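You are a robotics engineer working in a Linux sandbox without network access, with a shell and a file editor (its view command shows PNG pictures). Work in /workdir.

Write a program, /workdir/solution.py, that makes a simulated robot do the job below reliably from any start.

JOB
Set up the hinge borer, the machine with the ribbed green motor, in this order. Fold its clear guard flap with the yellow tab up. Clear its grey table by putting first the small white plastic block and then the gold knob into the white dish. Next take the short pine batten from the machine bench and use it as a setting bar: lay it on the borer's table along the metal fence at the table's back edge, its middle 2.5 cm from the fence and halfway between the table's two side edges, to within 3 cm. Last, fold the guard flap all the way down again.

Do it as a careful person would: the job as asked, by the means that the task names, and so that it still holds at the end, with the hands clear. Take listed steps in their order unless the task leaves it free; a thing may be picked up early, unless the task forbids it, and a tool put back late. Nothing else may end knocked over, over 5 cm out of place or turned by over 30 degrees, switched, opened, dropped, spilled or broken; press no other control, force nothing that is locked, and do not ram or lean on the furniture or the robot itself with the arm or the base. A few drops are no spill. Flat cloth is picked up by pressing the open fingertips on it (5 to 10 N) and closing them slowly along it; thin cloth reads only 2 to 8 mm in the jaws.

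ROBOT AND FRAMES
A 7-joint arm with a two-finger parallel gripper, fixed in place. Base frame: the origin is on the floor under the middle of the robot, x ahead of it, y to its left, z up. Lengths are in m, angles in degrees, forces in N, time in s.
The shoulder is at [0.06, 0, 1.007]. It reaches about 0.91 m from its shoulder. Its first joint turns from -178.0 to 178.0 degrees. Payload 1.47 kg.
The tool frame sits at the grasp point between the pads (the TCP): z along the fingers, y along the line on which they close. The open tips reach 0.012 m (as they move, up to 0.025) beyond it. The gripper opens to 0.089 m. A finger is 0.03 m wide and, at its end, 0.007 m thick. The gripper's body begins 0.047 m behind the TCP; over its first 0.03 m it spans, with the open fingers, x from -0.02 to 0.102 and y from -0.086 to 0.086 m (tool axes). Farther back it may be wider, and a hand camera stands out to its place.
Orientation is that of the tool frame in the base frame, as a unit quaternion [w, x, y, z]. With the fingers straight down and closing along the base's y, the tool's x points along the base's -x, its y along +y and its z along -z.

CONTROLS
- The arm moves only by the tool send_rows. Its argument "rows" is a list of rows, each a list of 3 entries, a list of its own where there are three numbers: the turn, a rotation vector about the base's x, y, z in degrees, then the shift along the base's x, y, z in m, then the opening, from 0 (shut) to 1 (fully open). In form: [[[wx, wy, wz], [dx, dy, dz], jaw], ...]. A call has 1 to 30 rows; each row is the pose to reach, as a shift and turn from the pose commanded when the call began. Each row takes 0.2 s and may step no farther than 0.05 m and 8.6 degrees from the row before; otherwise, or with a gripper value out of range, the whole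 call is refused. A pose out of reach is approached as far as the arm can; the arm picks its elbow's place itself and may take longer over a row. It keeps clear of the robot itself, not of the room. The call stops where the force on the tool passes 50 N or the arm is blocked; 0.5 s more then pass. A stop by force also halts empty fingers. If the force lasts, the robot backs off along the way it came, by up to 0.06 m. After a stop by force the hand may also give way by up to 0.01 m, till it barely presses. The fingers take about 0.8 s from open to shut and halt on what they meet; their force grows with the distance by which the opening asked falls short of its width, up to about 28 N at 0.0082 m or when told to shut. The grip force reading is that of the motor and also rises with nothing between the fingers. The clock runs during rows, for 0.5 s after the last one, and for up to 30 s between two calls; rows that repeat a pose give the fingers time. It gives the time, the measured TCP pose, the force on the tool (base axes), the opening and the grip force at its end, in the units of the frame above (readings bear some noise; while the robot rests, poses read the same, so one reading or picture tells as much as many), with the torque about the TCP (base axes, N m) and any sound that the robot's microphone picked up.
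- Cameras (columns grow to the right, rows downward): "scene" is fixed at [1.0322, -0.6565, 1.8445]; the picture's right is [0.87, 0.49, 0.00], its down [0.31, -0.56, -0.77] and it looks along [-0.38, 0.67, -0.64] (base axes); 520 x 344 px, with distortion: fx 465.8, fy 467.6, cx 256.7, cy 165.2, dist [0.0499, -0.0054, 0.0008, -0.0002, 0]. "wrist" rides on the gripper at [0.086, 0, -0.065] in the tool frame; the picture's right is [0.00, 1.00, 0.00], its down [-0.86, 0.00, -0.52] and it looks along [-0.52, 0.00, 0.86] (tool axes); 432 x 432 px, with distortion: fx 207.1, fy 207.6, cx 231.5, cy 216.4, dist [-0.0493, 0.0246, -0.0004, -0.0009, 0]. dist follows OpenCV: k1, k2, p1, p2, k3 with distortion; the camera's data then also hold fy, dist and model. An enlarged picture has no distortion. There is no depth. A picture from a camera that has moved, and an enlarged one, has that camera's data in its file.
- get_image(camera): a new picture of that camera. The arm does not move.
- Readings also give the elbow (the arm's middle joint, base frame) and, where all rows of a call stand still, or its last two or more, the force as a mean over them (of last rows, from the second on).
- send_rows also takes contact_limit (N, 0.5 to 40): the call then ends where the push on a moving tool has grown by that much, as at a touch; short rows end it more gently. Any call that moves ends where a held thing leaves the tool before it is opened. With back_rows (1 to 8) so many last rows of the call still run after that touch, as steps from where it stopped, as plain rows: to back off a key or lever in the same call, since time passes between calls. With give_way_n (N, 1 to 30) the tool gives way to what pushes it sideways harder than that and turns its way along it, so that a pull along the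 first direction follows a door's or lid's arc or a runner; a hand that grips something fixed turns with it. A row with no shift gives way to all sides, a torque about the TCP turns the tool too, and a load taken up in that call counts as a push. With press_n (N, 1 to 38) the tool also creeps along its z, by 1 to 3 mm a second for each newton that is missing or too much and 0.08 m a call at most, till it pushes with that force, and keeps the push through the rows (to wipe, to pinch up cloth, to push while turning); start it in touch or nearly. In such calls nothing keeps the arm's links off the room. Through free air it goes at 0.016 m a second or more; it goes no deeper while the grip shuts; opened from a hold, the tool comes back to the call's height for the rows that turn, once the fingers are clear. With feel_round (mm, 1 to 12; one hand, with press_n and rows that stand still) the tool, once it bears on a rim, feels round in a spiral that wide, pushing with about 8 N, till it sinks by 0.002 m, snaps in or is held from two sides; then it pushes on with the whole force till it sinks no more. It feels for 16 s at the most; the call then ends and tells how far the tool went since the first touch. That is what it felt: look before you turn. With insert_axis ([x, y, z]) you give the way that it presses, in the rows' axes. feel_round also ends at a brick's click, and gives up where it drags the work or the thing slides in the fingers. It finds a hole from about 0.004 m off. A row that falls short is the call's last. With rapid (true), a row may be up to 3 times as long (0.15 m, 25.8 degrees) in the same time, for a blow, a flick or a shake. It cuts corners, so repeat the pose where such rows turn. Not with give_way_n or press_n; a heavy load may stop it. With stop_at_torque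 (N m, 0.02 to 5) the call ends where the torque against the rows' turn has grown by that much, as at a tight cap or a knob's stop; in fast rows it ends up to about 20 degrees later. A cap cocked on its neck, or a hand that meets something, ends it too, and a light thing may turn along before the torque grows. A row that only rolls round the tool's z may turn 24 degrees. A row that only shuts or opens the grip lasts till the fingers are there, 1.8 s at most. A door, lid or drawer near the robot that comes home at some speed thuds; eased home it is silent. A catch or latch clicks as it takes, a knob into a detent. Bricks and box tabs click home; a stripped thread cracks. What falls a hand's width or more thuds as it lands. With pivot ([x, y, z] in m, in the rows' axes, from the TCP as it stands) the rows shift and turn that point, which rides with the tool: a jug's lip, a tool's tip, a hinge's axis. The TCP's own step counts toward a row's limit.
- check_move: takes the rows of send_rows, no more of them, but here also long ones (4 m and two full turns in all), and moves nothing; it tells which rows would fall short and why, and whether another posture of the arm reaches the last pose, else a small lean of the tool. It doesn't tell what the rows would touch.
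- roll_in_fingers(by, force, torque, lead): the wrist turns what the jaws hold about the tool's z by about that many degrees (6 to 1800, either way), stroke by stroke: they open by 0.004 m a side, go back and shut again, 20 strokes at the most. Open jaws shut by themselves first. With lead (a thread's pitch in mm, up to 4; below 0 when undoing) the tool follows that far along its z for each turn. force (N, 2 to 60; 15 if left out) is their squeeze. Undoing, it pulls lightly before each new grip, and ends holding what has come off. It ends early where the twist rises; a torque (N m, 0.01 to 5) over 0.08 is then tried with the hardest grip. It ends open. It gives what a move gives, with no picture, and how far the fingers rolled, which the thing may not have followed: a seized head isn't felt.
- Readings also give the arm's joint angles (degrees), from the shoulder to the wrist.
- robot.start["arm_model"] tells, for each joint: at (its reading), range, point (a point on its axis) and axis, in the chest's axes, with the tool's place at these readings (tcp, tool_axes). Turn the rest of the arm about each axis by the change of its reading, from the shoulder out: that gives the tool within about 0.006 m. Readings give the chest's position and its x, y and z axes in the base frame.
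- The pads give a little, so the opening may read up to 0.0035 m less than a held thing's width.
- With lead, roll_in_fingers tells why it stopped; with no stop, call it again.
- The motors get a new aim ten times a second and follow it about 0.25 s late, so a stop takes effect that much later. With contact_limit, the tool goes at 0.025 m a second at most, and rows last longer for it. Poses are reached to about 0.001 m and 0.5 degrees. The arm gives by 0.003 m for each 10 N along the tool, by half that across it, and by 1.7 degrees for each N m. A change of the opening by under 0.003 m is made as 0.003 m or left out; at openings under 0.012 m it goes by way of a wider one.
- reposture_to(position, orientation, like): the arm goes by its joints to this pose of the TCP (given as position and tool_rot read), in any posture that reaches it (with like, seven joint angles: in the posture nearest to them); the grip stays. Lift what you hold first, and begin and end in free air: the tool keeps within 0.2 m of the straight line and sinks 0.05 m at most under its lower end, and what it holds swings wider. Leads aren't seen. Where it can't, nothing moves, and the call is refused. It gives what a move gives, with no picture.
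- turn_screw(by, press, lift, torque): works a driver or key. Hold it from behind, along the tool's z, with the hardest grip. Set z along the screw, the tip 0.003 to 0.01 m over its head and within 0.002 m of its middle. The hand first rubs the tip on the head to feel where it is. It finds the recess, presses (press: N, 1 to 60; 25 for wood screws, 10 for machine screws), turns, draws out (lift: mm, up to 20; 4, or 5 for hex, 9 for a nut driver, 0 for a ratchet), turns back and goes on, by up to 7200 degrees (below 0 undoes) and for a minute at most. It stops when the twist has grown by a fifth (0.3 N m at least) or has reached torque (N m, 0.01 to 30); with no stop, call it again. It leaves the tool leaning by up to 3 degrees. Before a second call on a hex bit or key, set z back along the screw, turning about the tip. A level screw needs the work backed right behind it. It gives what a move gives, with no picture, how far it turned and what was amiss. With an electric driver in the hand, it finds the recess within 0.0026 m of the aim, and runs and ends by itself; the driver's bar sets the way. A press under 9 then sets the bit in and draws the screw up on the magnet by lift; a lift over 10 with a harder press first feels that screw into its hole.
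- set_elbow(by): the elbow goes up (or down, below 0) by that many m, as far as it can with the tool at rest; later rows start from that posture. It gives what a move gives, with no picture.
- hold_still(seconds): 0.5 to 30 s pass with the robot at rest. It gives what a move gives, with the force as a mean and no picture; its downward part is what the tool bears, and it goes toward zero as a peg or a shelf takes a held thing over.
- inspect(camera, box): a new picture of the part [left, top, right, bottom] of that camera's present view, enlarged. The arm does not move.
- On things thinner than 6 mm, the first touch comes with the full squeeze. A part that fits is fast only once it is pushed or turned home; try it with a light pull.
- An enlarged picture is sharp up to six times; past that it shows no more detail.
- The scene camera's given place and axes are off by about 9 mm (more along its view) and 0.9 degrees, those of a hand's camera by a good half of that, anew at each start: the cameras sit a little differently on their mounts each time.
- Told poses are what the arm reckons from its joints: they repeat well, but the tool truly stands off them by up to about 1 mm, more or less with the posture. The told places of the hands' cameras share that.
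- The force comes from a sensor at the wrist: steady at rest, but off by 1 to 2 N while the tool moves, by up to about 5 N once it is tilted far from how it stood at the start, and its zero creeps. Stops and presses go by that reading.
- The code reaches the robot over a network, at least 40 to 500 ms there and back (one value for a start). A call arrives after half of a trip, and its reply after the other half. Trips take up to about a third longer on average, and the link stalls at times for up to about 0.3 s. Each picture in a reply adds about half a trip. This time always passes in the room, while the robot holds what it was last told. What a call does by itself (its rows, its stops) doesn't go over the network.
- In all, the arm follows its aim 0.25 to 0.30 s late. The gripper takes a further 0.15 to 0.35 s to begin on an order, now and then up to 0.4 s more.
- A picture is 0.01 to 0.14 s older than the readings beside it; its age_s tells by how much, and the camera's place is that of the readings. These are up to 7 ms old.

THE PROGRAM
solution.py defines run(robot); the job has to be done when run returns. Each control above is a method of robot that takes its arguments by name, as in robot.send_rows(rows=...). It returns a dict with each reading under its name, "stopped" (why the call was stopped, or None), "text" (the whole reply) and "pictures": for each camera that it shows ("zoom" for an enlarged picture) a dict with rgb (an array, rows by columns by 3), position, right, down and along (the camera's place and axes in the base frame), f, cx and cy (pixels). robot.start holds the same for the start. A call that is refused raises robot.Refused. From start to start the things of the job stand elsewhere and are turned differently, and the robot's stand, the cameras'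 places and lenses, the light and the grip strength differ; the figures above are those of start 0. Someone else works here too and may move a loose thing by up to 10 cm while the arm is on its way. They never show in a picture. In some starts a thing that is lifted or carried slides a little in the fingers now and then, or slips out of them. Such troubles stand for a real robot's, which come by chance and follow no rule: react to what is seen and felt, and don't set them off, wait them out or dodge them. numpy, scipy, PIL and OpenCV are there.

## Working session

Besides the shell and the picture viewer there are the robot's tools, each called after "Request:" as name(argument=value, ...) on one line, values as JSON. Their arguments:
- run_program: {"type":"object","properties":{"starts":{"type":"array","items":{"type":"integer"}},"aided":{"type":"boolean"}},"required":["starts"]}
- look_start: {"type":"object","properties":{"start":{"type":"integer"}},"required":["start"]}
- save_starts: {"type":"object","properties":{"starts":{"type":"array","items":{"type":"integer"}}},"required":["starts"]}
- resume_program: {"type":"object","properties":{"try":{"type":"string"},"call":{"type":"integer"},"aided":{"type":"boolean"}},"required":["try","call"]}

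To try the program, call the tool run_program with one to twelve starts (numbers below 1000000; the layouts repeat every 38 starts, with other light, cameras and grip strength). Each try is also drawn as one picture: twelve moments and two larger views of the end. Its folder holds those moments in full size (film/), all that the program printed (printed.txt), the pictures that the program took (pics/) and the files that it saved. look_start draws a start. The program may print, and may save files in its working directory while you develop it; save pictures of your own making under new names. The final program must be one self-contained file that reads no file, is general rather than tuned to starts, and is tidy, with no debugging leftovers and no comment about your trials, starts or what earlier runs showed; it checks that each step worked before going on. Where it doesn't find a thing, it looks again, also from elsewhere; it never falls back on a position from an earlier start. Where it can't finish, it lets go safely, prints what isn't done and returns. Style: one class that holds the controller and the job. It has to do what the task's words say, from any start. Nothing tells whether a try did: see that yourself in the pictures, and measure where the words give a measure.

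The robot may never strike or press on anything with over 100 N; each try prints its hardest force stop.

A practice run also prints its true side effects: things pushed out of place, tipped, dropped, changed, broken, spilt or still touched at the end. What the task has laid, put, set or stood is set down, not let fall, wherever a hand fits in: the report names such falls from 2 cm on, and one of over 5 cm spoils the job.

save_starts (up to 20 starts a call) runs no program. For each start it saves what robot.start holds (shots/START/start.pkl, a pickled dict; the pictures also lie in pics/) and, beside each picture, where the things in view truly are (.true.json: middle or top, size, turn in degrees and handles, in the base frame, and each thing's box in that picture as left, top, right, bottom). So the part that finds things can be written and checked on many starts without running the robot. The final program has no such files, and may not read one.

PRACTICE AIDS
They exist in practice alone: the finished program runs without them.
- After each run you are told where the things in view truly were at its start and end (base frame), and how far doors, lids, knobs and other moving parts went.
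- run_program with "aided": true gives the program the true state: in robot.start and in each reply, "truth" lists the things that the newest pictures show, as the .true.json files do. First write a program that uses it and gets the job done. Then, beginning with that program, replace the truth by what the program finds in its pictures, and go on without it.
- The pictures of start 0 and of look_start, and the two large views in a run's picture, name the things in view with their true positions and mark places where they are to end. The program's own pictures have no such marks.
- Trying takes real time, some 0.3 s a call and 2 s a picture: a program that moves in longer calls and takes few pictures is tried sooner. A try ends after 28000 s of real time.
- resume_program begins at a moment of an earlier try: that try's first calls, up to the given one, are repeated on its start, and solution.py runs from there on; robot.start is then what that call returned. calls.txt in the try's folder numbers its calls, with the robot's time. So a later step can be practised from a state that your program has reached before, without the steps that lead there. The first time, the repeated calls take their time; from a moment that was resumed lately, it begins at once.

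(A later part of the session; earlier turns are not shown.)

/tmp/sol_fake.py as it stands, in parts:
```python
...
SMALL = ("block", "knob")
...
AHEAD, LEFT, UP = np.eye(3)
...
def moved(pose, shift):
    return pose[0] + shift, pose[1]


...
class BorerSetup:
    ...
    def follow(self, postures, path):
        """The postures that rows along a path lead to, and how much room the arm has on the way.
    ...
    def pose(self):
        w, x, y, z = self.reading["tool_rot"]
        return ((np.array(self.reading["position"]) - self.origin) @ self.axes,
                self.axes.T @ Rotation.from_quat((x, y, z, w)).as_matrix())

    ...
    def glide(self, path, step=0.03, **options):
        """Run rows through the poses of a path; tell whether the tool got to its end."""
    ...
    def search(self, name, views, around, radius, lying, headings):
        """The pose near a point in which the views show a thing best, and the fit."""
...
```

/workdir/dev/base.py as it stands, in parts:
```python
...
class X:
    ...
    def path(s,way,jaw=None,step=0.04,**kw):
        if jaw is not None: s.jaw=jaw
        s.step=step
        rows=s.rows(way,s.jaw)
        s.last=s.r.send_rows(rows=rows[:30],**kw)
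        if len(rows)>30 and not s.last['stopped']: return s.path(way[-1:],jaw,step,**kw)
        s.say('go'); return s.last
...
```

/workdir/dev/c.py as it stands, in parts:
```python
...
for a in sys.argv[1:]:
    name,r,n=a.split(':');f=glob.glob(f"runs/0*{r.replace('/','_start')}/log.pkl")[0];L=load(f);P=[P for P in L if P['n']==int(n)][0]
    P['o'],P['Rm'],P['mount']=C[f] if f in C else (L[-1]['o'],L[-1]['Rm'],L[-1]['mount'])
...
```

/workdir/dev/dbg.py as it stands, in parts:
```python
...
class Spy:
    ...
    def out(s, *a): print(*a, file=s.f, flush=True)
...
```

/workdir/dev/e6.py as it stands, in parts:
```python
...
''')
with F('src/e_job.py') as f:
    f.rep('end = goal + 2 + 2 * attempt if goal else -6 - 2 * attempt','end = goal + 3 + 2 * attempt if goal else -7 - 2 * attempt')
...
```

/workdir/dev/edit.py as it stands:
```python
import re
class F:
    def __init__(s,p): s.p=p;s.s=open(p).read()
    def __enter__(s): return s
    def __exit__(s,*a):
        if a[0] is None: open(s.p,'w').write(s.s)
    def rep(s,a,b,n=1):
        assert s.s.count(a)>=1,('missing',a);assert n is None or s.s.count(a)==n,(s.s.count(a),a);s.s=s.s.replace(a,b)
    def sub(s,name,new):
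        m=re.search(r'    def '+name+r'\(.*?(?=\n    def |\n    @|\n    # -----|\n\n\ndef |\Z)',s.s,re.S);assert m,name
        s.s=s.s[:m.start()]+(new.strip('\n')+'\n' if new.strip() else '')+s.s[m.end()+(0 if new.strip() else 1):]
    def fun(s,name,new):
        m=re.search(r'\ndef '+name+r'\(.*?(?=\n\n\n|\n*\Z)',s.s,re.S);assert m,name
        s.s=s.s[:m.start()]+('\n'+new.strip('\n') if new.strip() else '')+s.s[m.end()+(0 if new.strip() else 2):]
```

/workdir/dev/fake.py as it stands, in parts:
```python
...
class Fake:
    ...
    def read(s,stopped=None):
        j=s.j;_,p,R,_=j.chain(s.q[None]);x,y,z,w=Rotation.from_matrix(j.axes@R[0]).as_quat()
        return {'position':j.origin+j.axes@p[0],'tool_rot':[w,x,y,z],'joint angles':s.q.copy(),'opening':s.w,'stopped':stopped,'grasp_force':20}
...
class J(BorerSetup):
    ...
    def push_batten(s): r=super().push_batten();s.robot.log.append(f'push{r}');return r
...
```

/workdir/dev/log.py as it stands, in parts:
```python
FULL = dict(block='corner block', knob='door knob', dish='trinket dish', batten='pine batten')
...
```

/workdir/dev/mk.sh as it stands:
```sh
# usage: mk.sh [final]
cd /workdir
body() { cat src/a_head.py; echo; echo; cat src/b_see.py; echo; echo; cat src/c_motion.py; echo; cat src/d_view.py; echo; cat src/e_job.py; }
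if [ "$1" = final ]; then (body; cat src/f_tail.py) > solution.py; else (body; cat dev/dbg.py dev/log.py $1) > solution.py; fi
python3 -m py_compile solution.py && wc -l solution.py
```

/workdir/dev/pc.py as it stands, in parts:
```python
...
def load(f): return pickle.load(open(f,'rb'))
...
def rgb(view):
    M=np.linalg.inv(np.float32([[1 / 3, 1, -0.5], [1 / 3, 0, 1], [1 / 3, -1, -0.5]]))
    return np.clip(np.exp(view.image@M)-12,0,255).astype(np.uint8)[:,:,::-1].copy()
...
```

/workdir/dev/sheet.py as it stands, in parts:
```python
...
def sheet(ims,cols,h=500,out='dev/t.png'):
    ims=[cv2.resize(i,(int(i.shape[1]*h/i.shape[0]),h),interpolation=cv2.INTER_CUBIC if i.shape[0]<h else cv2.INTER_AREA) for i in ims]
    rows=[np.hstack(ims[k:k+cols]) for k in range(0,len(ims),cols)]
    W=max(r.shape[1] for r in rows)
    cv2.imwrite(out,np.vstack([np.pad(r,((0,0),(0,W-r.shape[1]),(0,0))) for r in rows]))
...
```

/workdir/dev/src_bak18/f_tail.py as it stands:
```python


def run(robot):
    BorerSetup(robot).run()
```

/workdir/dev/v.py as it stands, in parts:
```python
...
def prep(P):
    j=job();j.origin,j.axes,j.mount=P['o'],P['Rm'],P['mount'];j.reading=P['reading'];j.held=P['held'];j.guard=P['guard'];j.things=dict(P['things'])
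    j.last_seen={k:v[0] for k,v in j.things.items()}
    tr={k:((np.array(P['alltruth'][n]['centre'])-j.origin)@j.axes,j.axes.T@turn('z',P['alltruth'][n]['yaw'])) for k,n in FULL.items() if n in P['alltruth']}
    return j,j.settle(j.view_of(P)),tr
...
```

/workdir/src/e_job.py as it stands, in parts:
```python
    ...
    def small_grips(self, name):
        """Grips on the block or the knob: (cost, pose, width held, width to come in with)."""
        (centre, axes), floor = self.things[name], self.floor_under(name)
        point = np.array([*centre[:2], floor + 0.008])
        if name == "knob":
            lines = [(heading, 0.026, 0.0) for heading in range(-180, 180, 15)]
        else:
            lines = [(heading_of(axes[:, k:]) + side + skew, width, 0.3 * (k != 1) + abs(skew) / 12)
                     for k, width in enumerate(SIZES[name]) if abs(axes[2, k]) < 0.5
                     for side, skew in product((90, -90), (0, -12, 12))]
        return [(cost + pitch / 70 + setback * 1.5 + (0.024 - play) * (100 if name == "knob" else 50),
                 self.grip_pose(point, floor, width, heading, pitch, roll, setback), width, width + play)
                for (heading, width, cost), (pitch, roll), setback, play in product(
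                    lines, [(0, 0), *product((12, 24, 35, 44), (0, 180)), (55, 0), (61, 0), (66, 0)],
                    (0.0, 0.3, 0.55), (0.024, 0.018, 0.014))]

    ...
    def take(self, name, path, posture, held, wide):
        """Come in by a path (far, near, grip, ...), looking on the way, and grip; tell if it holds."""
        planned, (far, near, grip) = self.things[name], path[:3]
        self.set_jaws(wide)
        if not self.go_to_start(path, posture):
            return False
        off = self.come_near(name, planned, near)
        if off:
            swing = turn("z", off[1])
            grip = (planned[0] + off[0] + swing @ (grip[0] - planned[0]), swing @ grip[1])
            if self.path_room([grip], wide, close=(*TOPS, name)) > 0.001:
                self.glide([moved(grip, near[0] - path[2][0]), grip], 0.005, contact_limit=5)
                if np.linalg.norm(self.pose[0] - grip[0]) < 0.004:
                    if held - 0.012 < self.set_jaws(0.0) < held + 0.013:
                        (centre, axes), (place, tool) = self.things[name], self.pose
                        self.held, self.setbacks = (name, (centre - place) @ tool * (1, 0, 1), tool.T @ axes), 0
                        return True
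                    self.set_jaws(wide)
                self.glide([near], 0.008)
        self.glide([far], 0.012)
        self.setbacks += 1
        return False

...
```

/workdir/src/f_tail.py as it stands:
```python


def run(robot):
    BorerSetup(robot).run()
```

```bash
cd /workdir; export OMP_NUM_THREADS=1 OPENBLAS_NUM_THREADS=1; cat > dev/t15.py <<'E'
from v import *
L=load('runs/020_start105/log.pkl');P=[P for P in L if P['n']==126][0]
j,v,tr=prep(P);print(j.shoulder)
j.set_jaws=lambda w:0
def gs(path,post):
    tr_,room=j.follow(post[None],path);print('plan',post.round(),room,'pitch',np.degrees(np.arccos(-path[2][1][2,2])).round(),path[0][0],path[1][0]);return False
j.go_to_start=gs
for k in range(8): t=time.time();j.push_batten();print(k,round(time.time()-t,1))
E
python3 dev/t15.py; awk '/TAKE knob/{n++} n>=1' runs/020_start98/moves.txt | grep -v ' repo \|VIEW' | sed -E 's/ q \[[^]]*\]//; s/ F \[[^]]*\]//' | grep -E 'TAKE|TOOK|LOST|left the|recognise knob|contact_limit' | cut -c1-140 | head -36
```

```text
[-0.51  0.05  1.01]
plan [ 38. -54. -21. 149. 139. -48. 128.] [0.01] pitch 42.0 [-0.22  0.    1.03] [-0.22  0.    0.99]
0 0.8
plan [ 39. -54. -21. 149. 138. -49. 130.] [0.02] pitch 42.0 [-0.22  0.    1.03] [-0.22  0.    0.99]
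1 0.8
plan [ 39. -55. -21. 149. 138. -49. 130.] [0.02] pitch 42.0 [-0.22  0.    1.03] [-0.22  0.    0.99]
2 0.8
plan [ 40. -55. -21. 149. 137. -49. 130.] [0.02] pitch 42.0 [-0.22  0.    1.03] [-0.22  0.    0.99]
3 0.7
plan [ 43. -56. -22. 150. 135. -50. -47.] [0.02] pitch 42.0 [-0.22  0.    1.03] [-0.22  0.    0.99]
4 0.8
plan [ -93.  -50.   36.  141. -124.  -75.   14.] [0.02] pitch 30.0 [-0.21  0.    1.04] [-0.21  0.    1.  ]
5 0.9
plan [ 36. -53. -20. 148. 141. -47. 126.] [0.01] pitch 42.0 [-0.22  0.    1.03] [-0.22  0.    0.99]
6 0.8
plan [ 36. -53. -20. 148. 141. -47. 126.] [0.01] pitch 42.0 [-0.22  0.    1.03] [-0.22  0.    0.99]
7 0.7
## TAKE knob h-30/p24/r0 (0.026, 0.05)
## recognise knob 1 0.12 [ 51. 128. 952.] h0 up[0. 0. 1.] err[-0.7  1.   0.5] -25 tilt0 fit 1.18 shown 1.00
## recognise knob 1 0.12 [ 52. 128. 952.] h0 up[0. 0. 1.] err[-0.2  1.   0.5] -25 tilt0 fit 1.25 shown 1.00
61 send t151 [0.0511 0.1291 0.9711] z [ 0.35 -0.2  -0.91] op 0.05 0.1  {'contact_limit': 5}  
## TOOK True
63 send t154 [0.0373 0.1357 1.0084] z [ 0.35 -0.2  -0.91] op 0.0 18.8   stopped in row 7: the held thing left the tool; the commande 
## LOST
## recognise knob 1 0.3 [ 38. 134. 952.] h0 up[0. 0. 1.] err[0.3 0.3 0.5] -27 tilt0 fit 0.85 shown 1.00
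## TAKE knob h-30/p12/r-0 (0.026, 0.05)
## recognise knob 1 0.12 [ 38. 134. 952.] h0 up[0. 0. 1.] err[-0.4 -0.4  0.5] -27 tilt0 fit 0.98 shown 1.00
## recognise knob 1 0.12 [ 38. 134. 952.] h0 up[0. 0. 1.] err[ 0.4 -0.1  0.5] -27 tilt0 fit 1.25 shown 1.00
73 send t170 [0.0369 0.1352 0.9693] z [ 0.18 -0.11 -0.98] op 0.0496 0.0  {'contact_limit': 5}  
## TOOK True
## LOST
## recognise knob 1 0.3 [-46. 189. 953.] h-41 up[-1.  0.  0.] err[3.7 0.3 2. ] 38 tilt114 fit 0.77 shown 1.00
## TAKE knob h-105/p0/r-0 (0.026, 0.05)
## recognise knob 1 0.12 [-47. 187. 953.] h-41 up[-1.  0.  0.] err[ 2.7 -1.7  2. ] 38 tilt114 fit 0.80 shown 1.00
## recognise knob 1 0.12 [-46. 187. 953.] h-33 up[-1.  0.  0.] err[ 3.6 -1.5  2. ] 46 tilt114 fit 0.75 shown 1.00
94 send t207 [-0.0473  0.1875  0.9679] z [ 0.  0. -1.] op 0.0496 0.0  {'contact_limit': 5}  
## TOOK True
97 send t214 [-0.1234  0.0253  1.0014] z [-0.  0. -1.] op 0.0144 0.7   stopped in row 13: the held thing left the tool; the command 
## LOST
## recognise knob 1 0.3 [-110.  107.  952.] h0 up[0. 0. 1.] err[2.6 1.8 1.5] 16 tilt114 fit 0.71 shown 1.00
## TAKE knob h-120/p0/r0 (0.026, 0.05)
## recognise knob 1 0.12 [-111.  106.  952.] h0 up[0. 0. 1.] err[2.1 0.8 1.5] 16 tilt114 fit 0.81 shown 1.00
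109 send t232 [-0.1104  0.1061  0.9679] z [ 0. -0. -1.] op 0.05 0.2  {'contact_limit': 5}  
## TOOK True
116 send t248 [-0.1587 -0.4871  0.9199] z [ 0.16 -0.21 -0.96] op 0.0253 27.8  {'contact_limit': 3} stopped in row 11: the force on the tool 
## recognise knob 1 0.13 [-160. -489.  900.] h-46 up[-0.  0.  1.] err[ 1.  -0.1  2.5] 29 tilt114 fit 0.60 shown 1.00
## TAKE batten h0/p28/r180 (0.034, 0.062)
127 send t267 [ 0.1015 -0.3651  0.9139] z [ 0.47 -0.   -0.88] op 0.0619 0.1  {'contact_limit': 5}  
## TOOK True
132 send t280 [-0.1139 -0.007   0.9753] z [ 0.    0.47 -0.88] op 0.034 27.9  {'contact_limit': 7} stopped in row 5: the force on the tool ch
146 send t301 [-0.1679 -0.0004  0.9674] z [ 0.5  -0.   -0.87] op 0.0 20.9  {'contact_limit': 5}  
147 send t308 [-0.0253 -0.0014  0.9645] z [ 0.79  0.   -0.61] op 0.0 20.1  {'contact_limit': 9}  
148 send t311 [0.0332 0.001  0.9649] z [ 0.81  0.   -0.59] op 0.0 20.6  {'contact_limit': 9}  
```

```bash
cd /workdir; python3 - <<'E'
import glob,re
for name in ('knob','block','batten'):
  tot=0;out=[]
  for f in sorted(glob.glob('runs/0[12]*/moves.txt')):
    if int(f[5:8])<14: continue
    L=open(f).read().split('\n');i=0
    for i,l in enumerate(L):
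        if l.startswith('## TAKE'): cur=l.split()[2:4]
        if l=='## TOOK True' and cur[0]==name:
            ops=[];lost=None;t0=None
            for m in L[i-1:]:
                if m.startswith('## TAKE'): break
                g=re.search(r' t(\d+) .* op ([\d.]+) ([\d.]+)',m)
                if not g: continue
                t0=t0 or int(g[1])
                if 'left the' in m: lost=int(g[1])-t0;break
                if float(g[3])<5: break
                ops.append(round(float(g[2])*1e3,1));fo=float(g[3])
            tot+=1;s=f"{f[5:-10].replace('_start','/')} {cur[1]} {ops[0]}>{ops[-1]} F{fo:.0f}"
            if lost is not None: out.append(s+f' LOST@{lost}')
            elif abs(ops[0]-ops[-1])>1: out.append(s)
            elif name=='knob': out.append(f'{ops[0]}')
  print(name,tot,'; '.join(out))
E
```

```text
knob 48 25.9; 25.9; 26.9; 26.1; 26.0; 25.9; 36.5; 26.6; 26.4; 26.0; 26.4; 26.0; 25.9; 016/89 h30/p12/r0 36.3>36.3 F28 LOST@6; 26.1; 35.6; 36.4; 25.9; 26.0; 27.4; 016/96 h-105/p0/r-0 32.8>26.4 F28; 017/89 h30/p12/r0 36.6>36.6 F28 LOST@3; 26.3; 26.0; 26.1; 26.0; 36.7; 25.9; 35.9; 27.3; 35.5; 020/105 h45/p0/r0 35.9>35.9 F28 LOST@2; 020/105 h45/p0/r0 33.9>26.1 F28; 020/106 h0/p44/r0 28.1>26.4 F28; 020/107 h-45/p44/r180 16.5>16.5 F21 LOST@7; 16.8; 26.0; 26.0; 26.1; 26.0; 16.6; 25.8; 020/98 h-30/p24/r0 35.9>35.9 F28 LOST@2; 020/98 h-30/p12/r-0 35.9>35.9 F28 LOST@6; 020/98 h-105/p0/r-0 33.6>25.3 F27 LOST@5; 25.3; 25.9; 35.9
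block 44 014/77 h-74/p44/r180 20.2>13.0 F28; 014/80 h38/p44/r180 20.1>12.4 F26; 016/90 h59/p24/r180 20.1>15.3 F28; 018/98 h61/p35/r180 42.0>42.0 F28 LOST@5; 020/107 h53/p44/r180 20.1>15.3 F21
batten 43 016/84 h52/p25/r55 36.7>34.4 F27; 016/86 h52/p25/r55 37.2>35.6 F24; 016/87 h33/p34/r38 36.0>34.4 F22; 020/105 h-0/p52/r-0 33.9>33.9 F28 LOST@8; 021/105 h-0/p52/r-0 33.9>33.9 F27 LOST@9
```

```bash
cd /workdir; export OMP_NUM_THREADS=1 OPENBLAS_NUM_THREADS=1; cat > dev/h.py <<'E'
"""h.py NAME RUN ... : what the jaws hold, from the pictures taken while holding"""
from v import *
ims=[]
for r in sys.argv[2:]:
    L=load(glob.glob(f"runs/0*{r.replace('/','_start')}/log.pkl")[0])
    for P in [P for P in L if P['held'] and P['held'][0]==sys.argv[1]][:1]:
        j,v,tr=prep(P);im=cv2.resize(rgb(v)[170:330,150:310],(300,300),interpolation=cv2.INTER_CUBIC);t=P['alltruth'][FULL[sys.argv[1]]]
        rel=(tr[sys.argv[1]][0]-j.pose[0])@j.pose[1]*1e3
        cv2.putText(im,f"{r} {P['reading']['opening']*1e3:.1f} t{t['tilt']} {rel.round()}",(2,14),0,.45,(0,0,255),1);ims.append(im)
sheet(ims,min(5,len(ims)),300)
E
python3 dev/h.py knob 20/107 20/110 20/109 20/111 20/98; grep -h -A7 'TAKE knob' runs/020_start107/moves.txt | grep -c . ; grep -B3 -A2 '## TOOK True' runs/020_start110/moves.txt | sed -n 8,14p | cut -c1-150; python3 dev/h.py knob 20/107 20/110 20/109 20/111 20/98; cp dev/t.png /tmp/a.png; python3 dev/h.py block 14/77 14/80 16/90 20/107 20/106; python3 -c "
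import cv2,numpy as np;cv2.imwrite('/workdir/dev/t.png',np.vstack([cv2.imread('/tmp/a.png'),cv2.imread('/workdir/dev/t.png')]))"
```

```text
17
## recognise knob 1 0.12 [-61.  12. 952.] h0 up[0. 0. 1.] err[-5.2  0.5  0.5] 2 tilt0 fit 0.82 shown 1.00
59 send t148 [-0.0626  0.0137  0.9716] z [ 0.55 -0.14 -0.82] F [ 0.2 -0.1 -0.2] op 0.0505 0.0 q [81, 23, 27, 96, -50, 64, -81]  {'contact_limit': 5}  
60 send t150 [-0.0624  0.0137  0.9719] z [ 0.55 -0.14 -0.82] F [-0.   0.1  0.2] op 0.0261 23.2 q [81, 23, 27, 96, -50, 64, -81]    
## TOOK True
61 send t152 [-0.0809  0.018   1.0078] z [ 0.55 -0.15 -0.82] F [ 0.2  0.1 -0.9] op 0.0261 23.1 q [82, 20, 29, 93, -48, 69, -83]    
## put_down_in_dish []
--
```

View /workdir/dev/t.png

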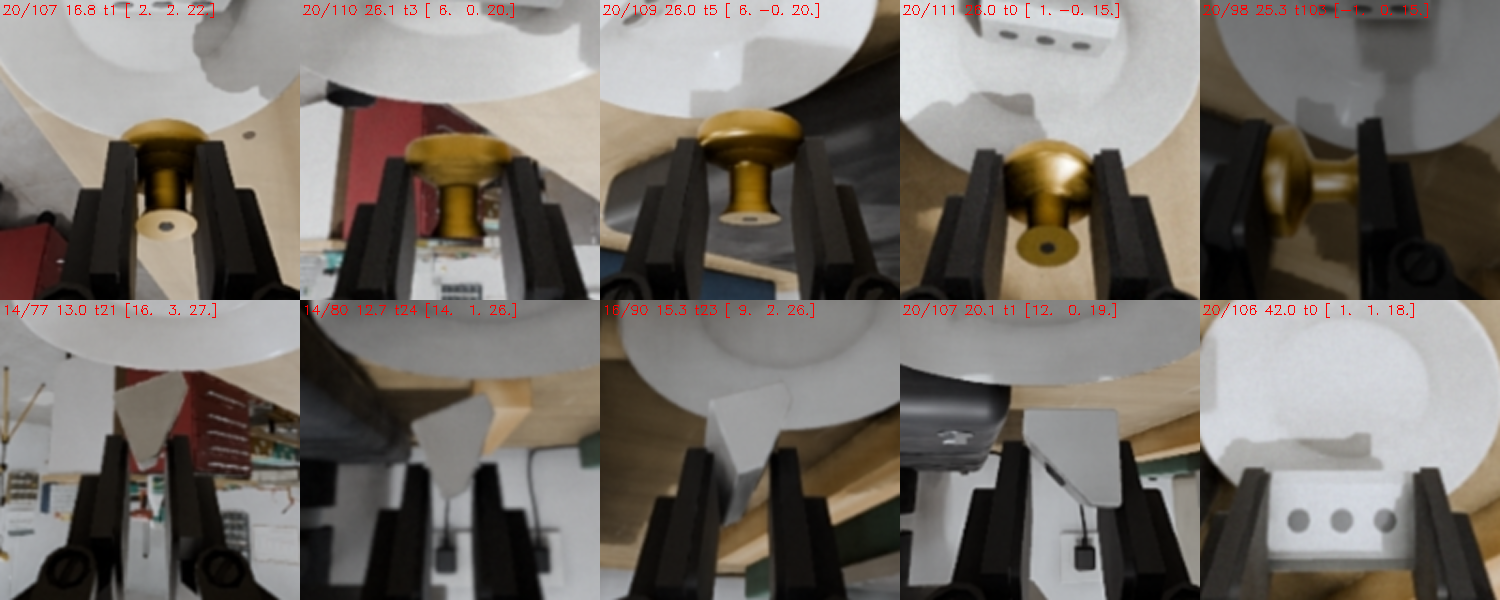

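```bash
cd /workdir; export OMP_NUM_THREADS=1 OPENBLAS_NUM_THREADS=1; cat > /tmp/q.py <<'E'
import glob,re,numpy as np
for f in sorted(glob.glob('runs/0[12]*/moves.txt')):
    if int(f[5:8])<16: continue
    L=open(f).read().split('\n')
    for i,l in enumerate(L):
        if l.startswith('## TAKE'): cur=l.split()[2:4]
        if l.startswith('## recognise knob'): rec=l
        if l=='## TOOK True' and cur[0]=='knob':
            a,b,c=L[i-2],L[i-1],L[i+1]
            def g(m): 
                x=re.search(r'\[(.*?)\] z \[(.*?)\] F \[(.*?)\] op ([\d.]+)',m);return [np.array(x[k].split(),float) for k in(1,2,3)]+[float(x[4])]
            A,B=g(a),g(b);pit=np.arccos(min(1,-B[1][2]));reach=np.sqrt(.055**2-(B[3]/2-.008)**2)-.0295
            low=B[0][2]+reach*B[1][2]-.015*np.sin(pit)-.94
            e=re.search(r'err\[(.*?)\]',rec)
            if B[3]<.02 or B[3]>.03 or int(f[5:8])==20: print(f[5:-10].replace('_start','/'),cur[1],'op',B[3],'low %.1f'%(low*1e3),'dz %.1f'%((B[0][2]-A[0][2])*1e3),'Fz',B[2][2],'err',e and e[1],'stop' in a)
E
python3 /tmp/q.py
```

```text
016/89 h30/p12/r0 op 0.0363 low 4.0 dz -0.1 Fz 0.1 err -0.8  0.3  0.5 False
016/91 h-105/p0/r-0 op 0.0356 low 3.5 dz 0.2 Fz 0.5 err -1.1 -0.6  0.5 False
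016/92 h-105/p0/r-0 op 0.0364 low 3.6 dz -0.2 Fz 1.4 err -1.8  0.5  0.5 False
016/96 h-105/p0/r-0 op 0.0328 low 2.6 dz -0.1 Fz 0.1 err -1.  -0.5  0.5 False
017/89 h30/p12/r0 op 0.0366 low 3.1 dz 0.5 Fz 0.2 err -0.9 -0.3  0.5 False
018/103 h-120/p12/r180 op 0.0367 low 4.0 dz 0.4 Fz 0.0 err 0.6 1.7 0.5 False
018/105 h45/p0/r0 op 0.0359 low 3.5 dz 0.2 Fz 0.0 err 0.4 0.1 0.5 False
018/98 h-30/p12/r180 op 0.0355 low 3.1 dz -0.1 Fz 0.6 err -1.9 -0.4  0.5 False
020/105 h45/p0/r0 op 0.0359 low 3.4 dz 0.3 Fz 0.0 err 0.5 0.3 0.5 False
020/105 h45/p0/r0 op 0.0339 low 2.6 dz 0.5 Fz 0.1 err 0.4 0.5 0.5 False
020/106 h0/p44/r0 op 0.0281 low 3.8 dz 1.0 Fz 1.9 err  0.2 -1.1  0.5 False
020/107 h-45/p44/r180 op 0.0165 low 4.7 dz 2.4 Fz 3.5 err -5.5 -1.5  0.5 False
020/107 h-30/p12/r180 op 0.0168 low 6.3 dz 3.7 Fz 5.9 err  0.3 -2.3  0.5 False
020/108 h-165/p0/r-0 op 0.026 low 2.6 dz 0.3 Fz 0.6 err -1.5 -0.4  0.5 False
020/109 h-90/p24/r180 op 0.026 low 2.1 dz 0.9 Fz 0.1 err  0.2 -0.9  0.5 False
020/110 h-15/p35/r180 op 0.0261 low 2.6 dz 0.3 Fz 0.2 err -5.2  0.5  0.5 False
020/111 h-15/p0/r-0 op 0.026 low 2.2 dz -0.3 Fz 0.3 err -1.  -0.7  0.5 False
020/112 h-15/p12/r0 op 0.0166 low 7.0 dz 3.7 Fz 4.1 err -1.1  0.6  0.5 False
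020/113 h-105/p0/r-0 op 0.0258 low 2.5 dz -0.1 Fz 0.3 err -0.8 -0.9  0.5 False
020/98 h-30/p24/r0 op 0.0359 low 2.8 dz 0.3 Fz 0.5 err -0.2  1.   0.5 False
020/98 h-30/p12/r-0 op 0.0359 low 3.1 dz 0.9 Fz 0.3 err  0.4 -0.1  0.5 False
020/98 h-105/p0/r-0 op 0.0336 low 5.3 dz 2.2 Fz 3.6 err  3.6 -1.5  2.  False
020/98 h-120/p0/r0 op 0.0253 low 3.5 dz 0.9 Fz 2.1 err 2.1 0.8 1.5 False
020/99 h0/p66/r0 op 0.0259 low 2.8 dz 0.2 Fz 0.3 err  0.1 -0.8  0.5 False
021/105 h45/p0/r0 op 0.0359 low 3.7 dz 0.2 Fz -0.2 err -0.1  0.   0.5 False
```

```bash
cd /workdir; export OMP_NUM_THREADS=1 OPENBLAS_NUM_THREADS=1; cat > /tmp/p3.py <<'E'
import sys;sys.path.insert(0,'dev')
from edit import F
with F('src/e_job.py') as f:
    f.rep('''        """Come in by a path (far, near, grip, ...), looking on the way, and grip; tell if it holds."""''',
'''        """Come in by a path (far, near, grip, ...), looking on the way, and grip; tell if it holds.

        The small things are widest at their foot, so the pads go right down to the top that they stand on.
        """''')
    f.rep('''                self.glide([moved(grip, near[0] - path[2][0]), grip], 0.005, contact_limit=5)
''','''                self.glide([moved(grip, near[0] - path[2][0]), moved(grip, -0.002 * UP * (name in SMALL))], 0.005, contact_limit=5)
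''')
    f.rep('''            lines = [(heading, 0.026, 0.0) for heading in range(-180, 180, 15)]''','''            lines = [(heading, 0.026, 0.0) for heading in range(-180, 180, 15)]''')
    f.rep('''0.3 * (k != 1) + abs(skew) / 12)''','''1.0 * (k != 1) + abs(skew) / 12)''')
E
python3 /tmp/p3.py; awk '/TAKE knob/{n++} n>=1' runs/021_start105/moves.txt | sed -E 's/ F \[[^]]*\]//' | cut -c1-140 | sed -n 9,36p
```

```text
## recognise knob 1 0.12 [ 59. 155. 952.] h0 up[0. 0. 1.] err[-0.   0.1  0.5] 10 tilt0 fit 0.83 shown 1.00
54 send t131 [0.0548 0.1514 1.0027] z [ 0.  0. -1.] op 0.0499 0.0 q [64, 58, -94, 83, 58, 97, -67]    
## recognise knob 1 0.12 [ 59. 155. 952.] h0 up[0. 0. 1.] err[-0.1  0.   0.5] 10 tilt0 fit 0.84 shown 1.00
56 send t133 [0.056  0.1508 0.9681] z [ 0.  0. -1.] op 0.0499 0.1 q [65, 60, -92, 87, 60, 94, -68]  {'contact_limit': 5}  
57 send t135 [0.0559 0.1509 0.9683] z [ 0.  0. -1.] op 0.0359 28.1 q [65, 60, -92, 87, 60, 94, -68]    
## TOOK True
58 send t138 [0.0552 0.1512 1.0035] z [ 0.  0. -1.] op 0.0359 27.9 q [63, 58, -94, 82, 59, 98, -68]    
## put_down_in_dish []
## NOROUTE
## find ['dish']
61 repo t145 [-0.163   0.1198  1.0316] z [-0.32 -0.2  -0.93] op 0.0355 28.0 q [94, 59, -113, 109, 33, 110, -75] 2.5   
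62 repo t146 [-0.1366  0.0008  1.1009] z [-0.14  0.25 -0.96] op 0.0355 28.3 q [72, 42, -118, 102, 40, 115, -72] 1.8   
63 repo t148 [-0.0851 -0.1479  1.0921] z [ 0.17  0.2  -0.96] op 0.0355 27.6 q [42, 51, -115, 98, 61, 111, -75] 0.3   
64 repo t149 [-0.114  -0.3435  1.0792] z [ 0.4   0.01 -0.92] op 0.0355 28.1 q [14, 55, -109, 96, 77, 102, -76] 4.1   
65 repo t151 [-0.2511 -0.5347  1.0599] z [ 0.48 -0.28 -0.83] op 0.0355 28.6 q [-15, 63, -104, 92, 96, 96, -78] 4.5   
## VIEW True h-31/p34/r0
## recognise dish 1 0.13 [-164. -586.  892.] h0 up[0. 0. 1.] err[ 0.3 -0.6  0. ] 16 tilt0 fit 0.66 shown 0.91
## find ['block']
## recognise block 1 0.13 [-174. -590.  898.] h-178 up[-0.  0.  1.] err[0.9 0.7 0. ] -3 tilt0 fit 0.53 shown 1.00
68 send t155 [-0.1517 -0.5781  0.9668] z [ 0.23 -0.44 -0.87] op 0.0355 27.8 q [-12, 81, -102, 82, 99, 78, -70]    
## recognise dish 1 0.12 [-167. -587.  892.] h0 up[0. 0. 1.] err[-2.2 -0.9  0. ] 16 tilt0 fit 0.60 shown 0.56
70 send t157 [-0.1528 -0.5777  0.9467] z [ 0.23 -0.44 -0.87] op 0.0355 27.9 q [-12, 82, -100, 84, 100, 76, -71]    
71 send t160 [-0.1529 -0.5773  0.9219] z [ 0.24 -0.44 -0.86] op 0.0355 28.1 q [-11, 84, -98, 86, 102, 74, -72]  {'contact_limit': 3} stopped
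72 send t162 [-0.1532 -0.5773  0.9227] z [ 0.24 -0.44 -0.86] op 0.0472 0.1 q [-11, 84, -98, 86, 102, 74, -72]    
73 send t164 [-0.1526 -0.5779  0.9917] z [ 0.24 -0.44 -0.86] op 0.0472 0.0 q [-13, 78, -103, 80, 97, 79, -69]    
## find ['knob']
75 send t166 [-0.239  -0.5314  1.0686] z [ 0.48 -0.28 -0.83] op 0.0472 0.0 q [-14, 63, -105, 91, 96, 96, -77]    
76 send t168 [-0.2384 -0.5313  1.0694] z [ 0.48 -0.28 -0.83] op 0.0889 0.0 q [-14, 63, -105, 91, 95, 96, -76]    
```

```bash
cd /workdir; sh dev/mk.sh
```

```text
1771 solution.py
```

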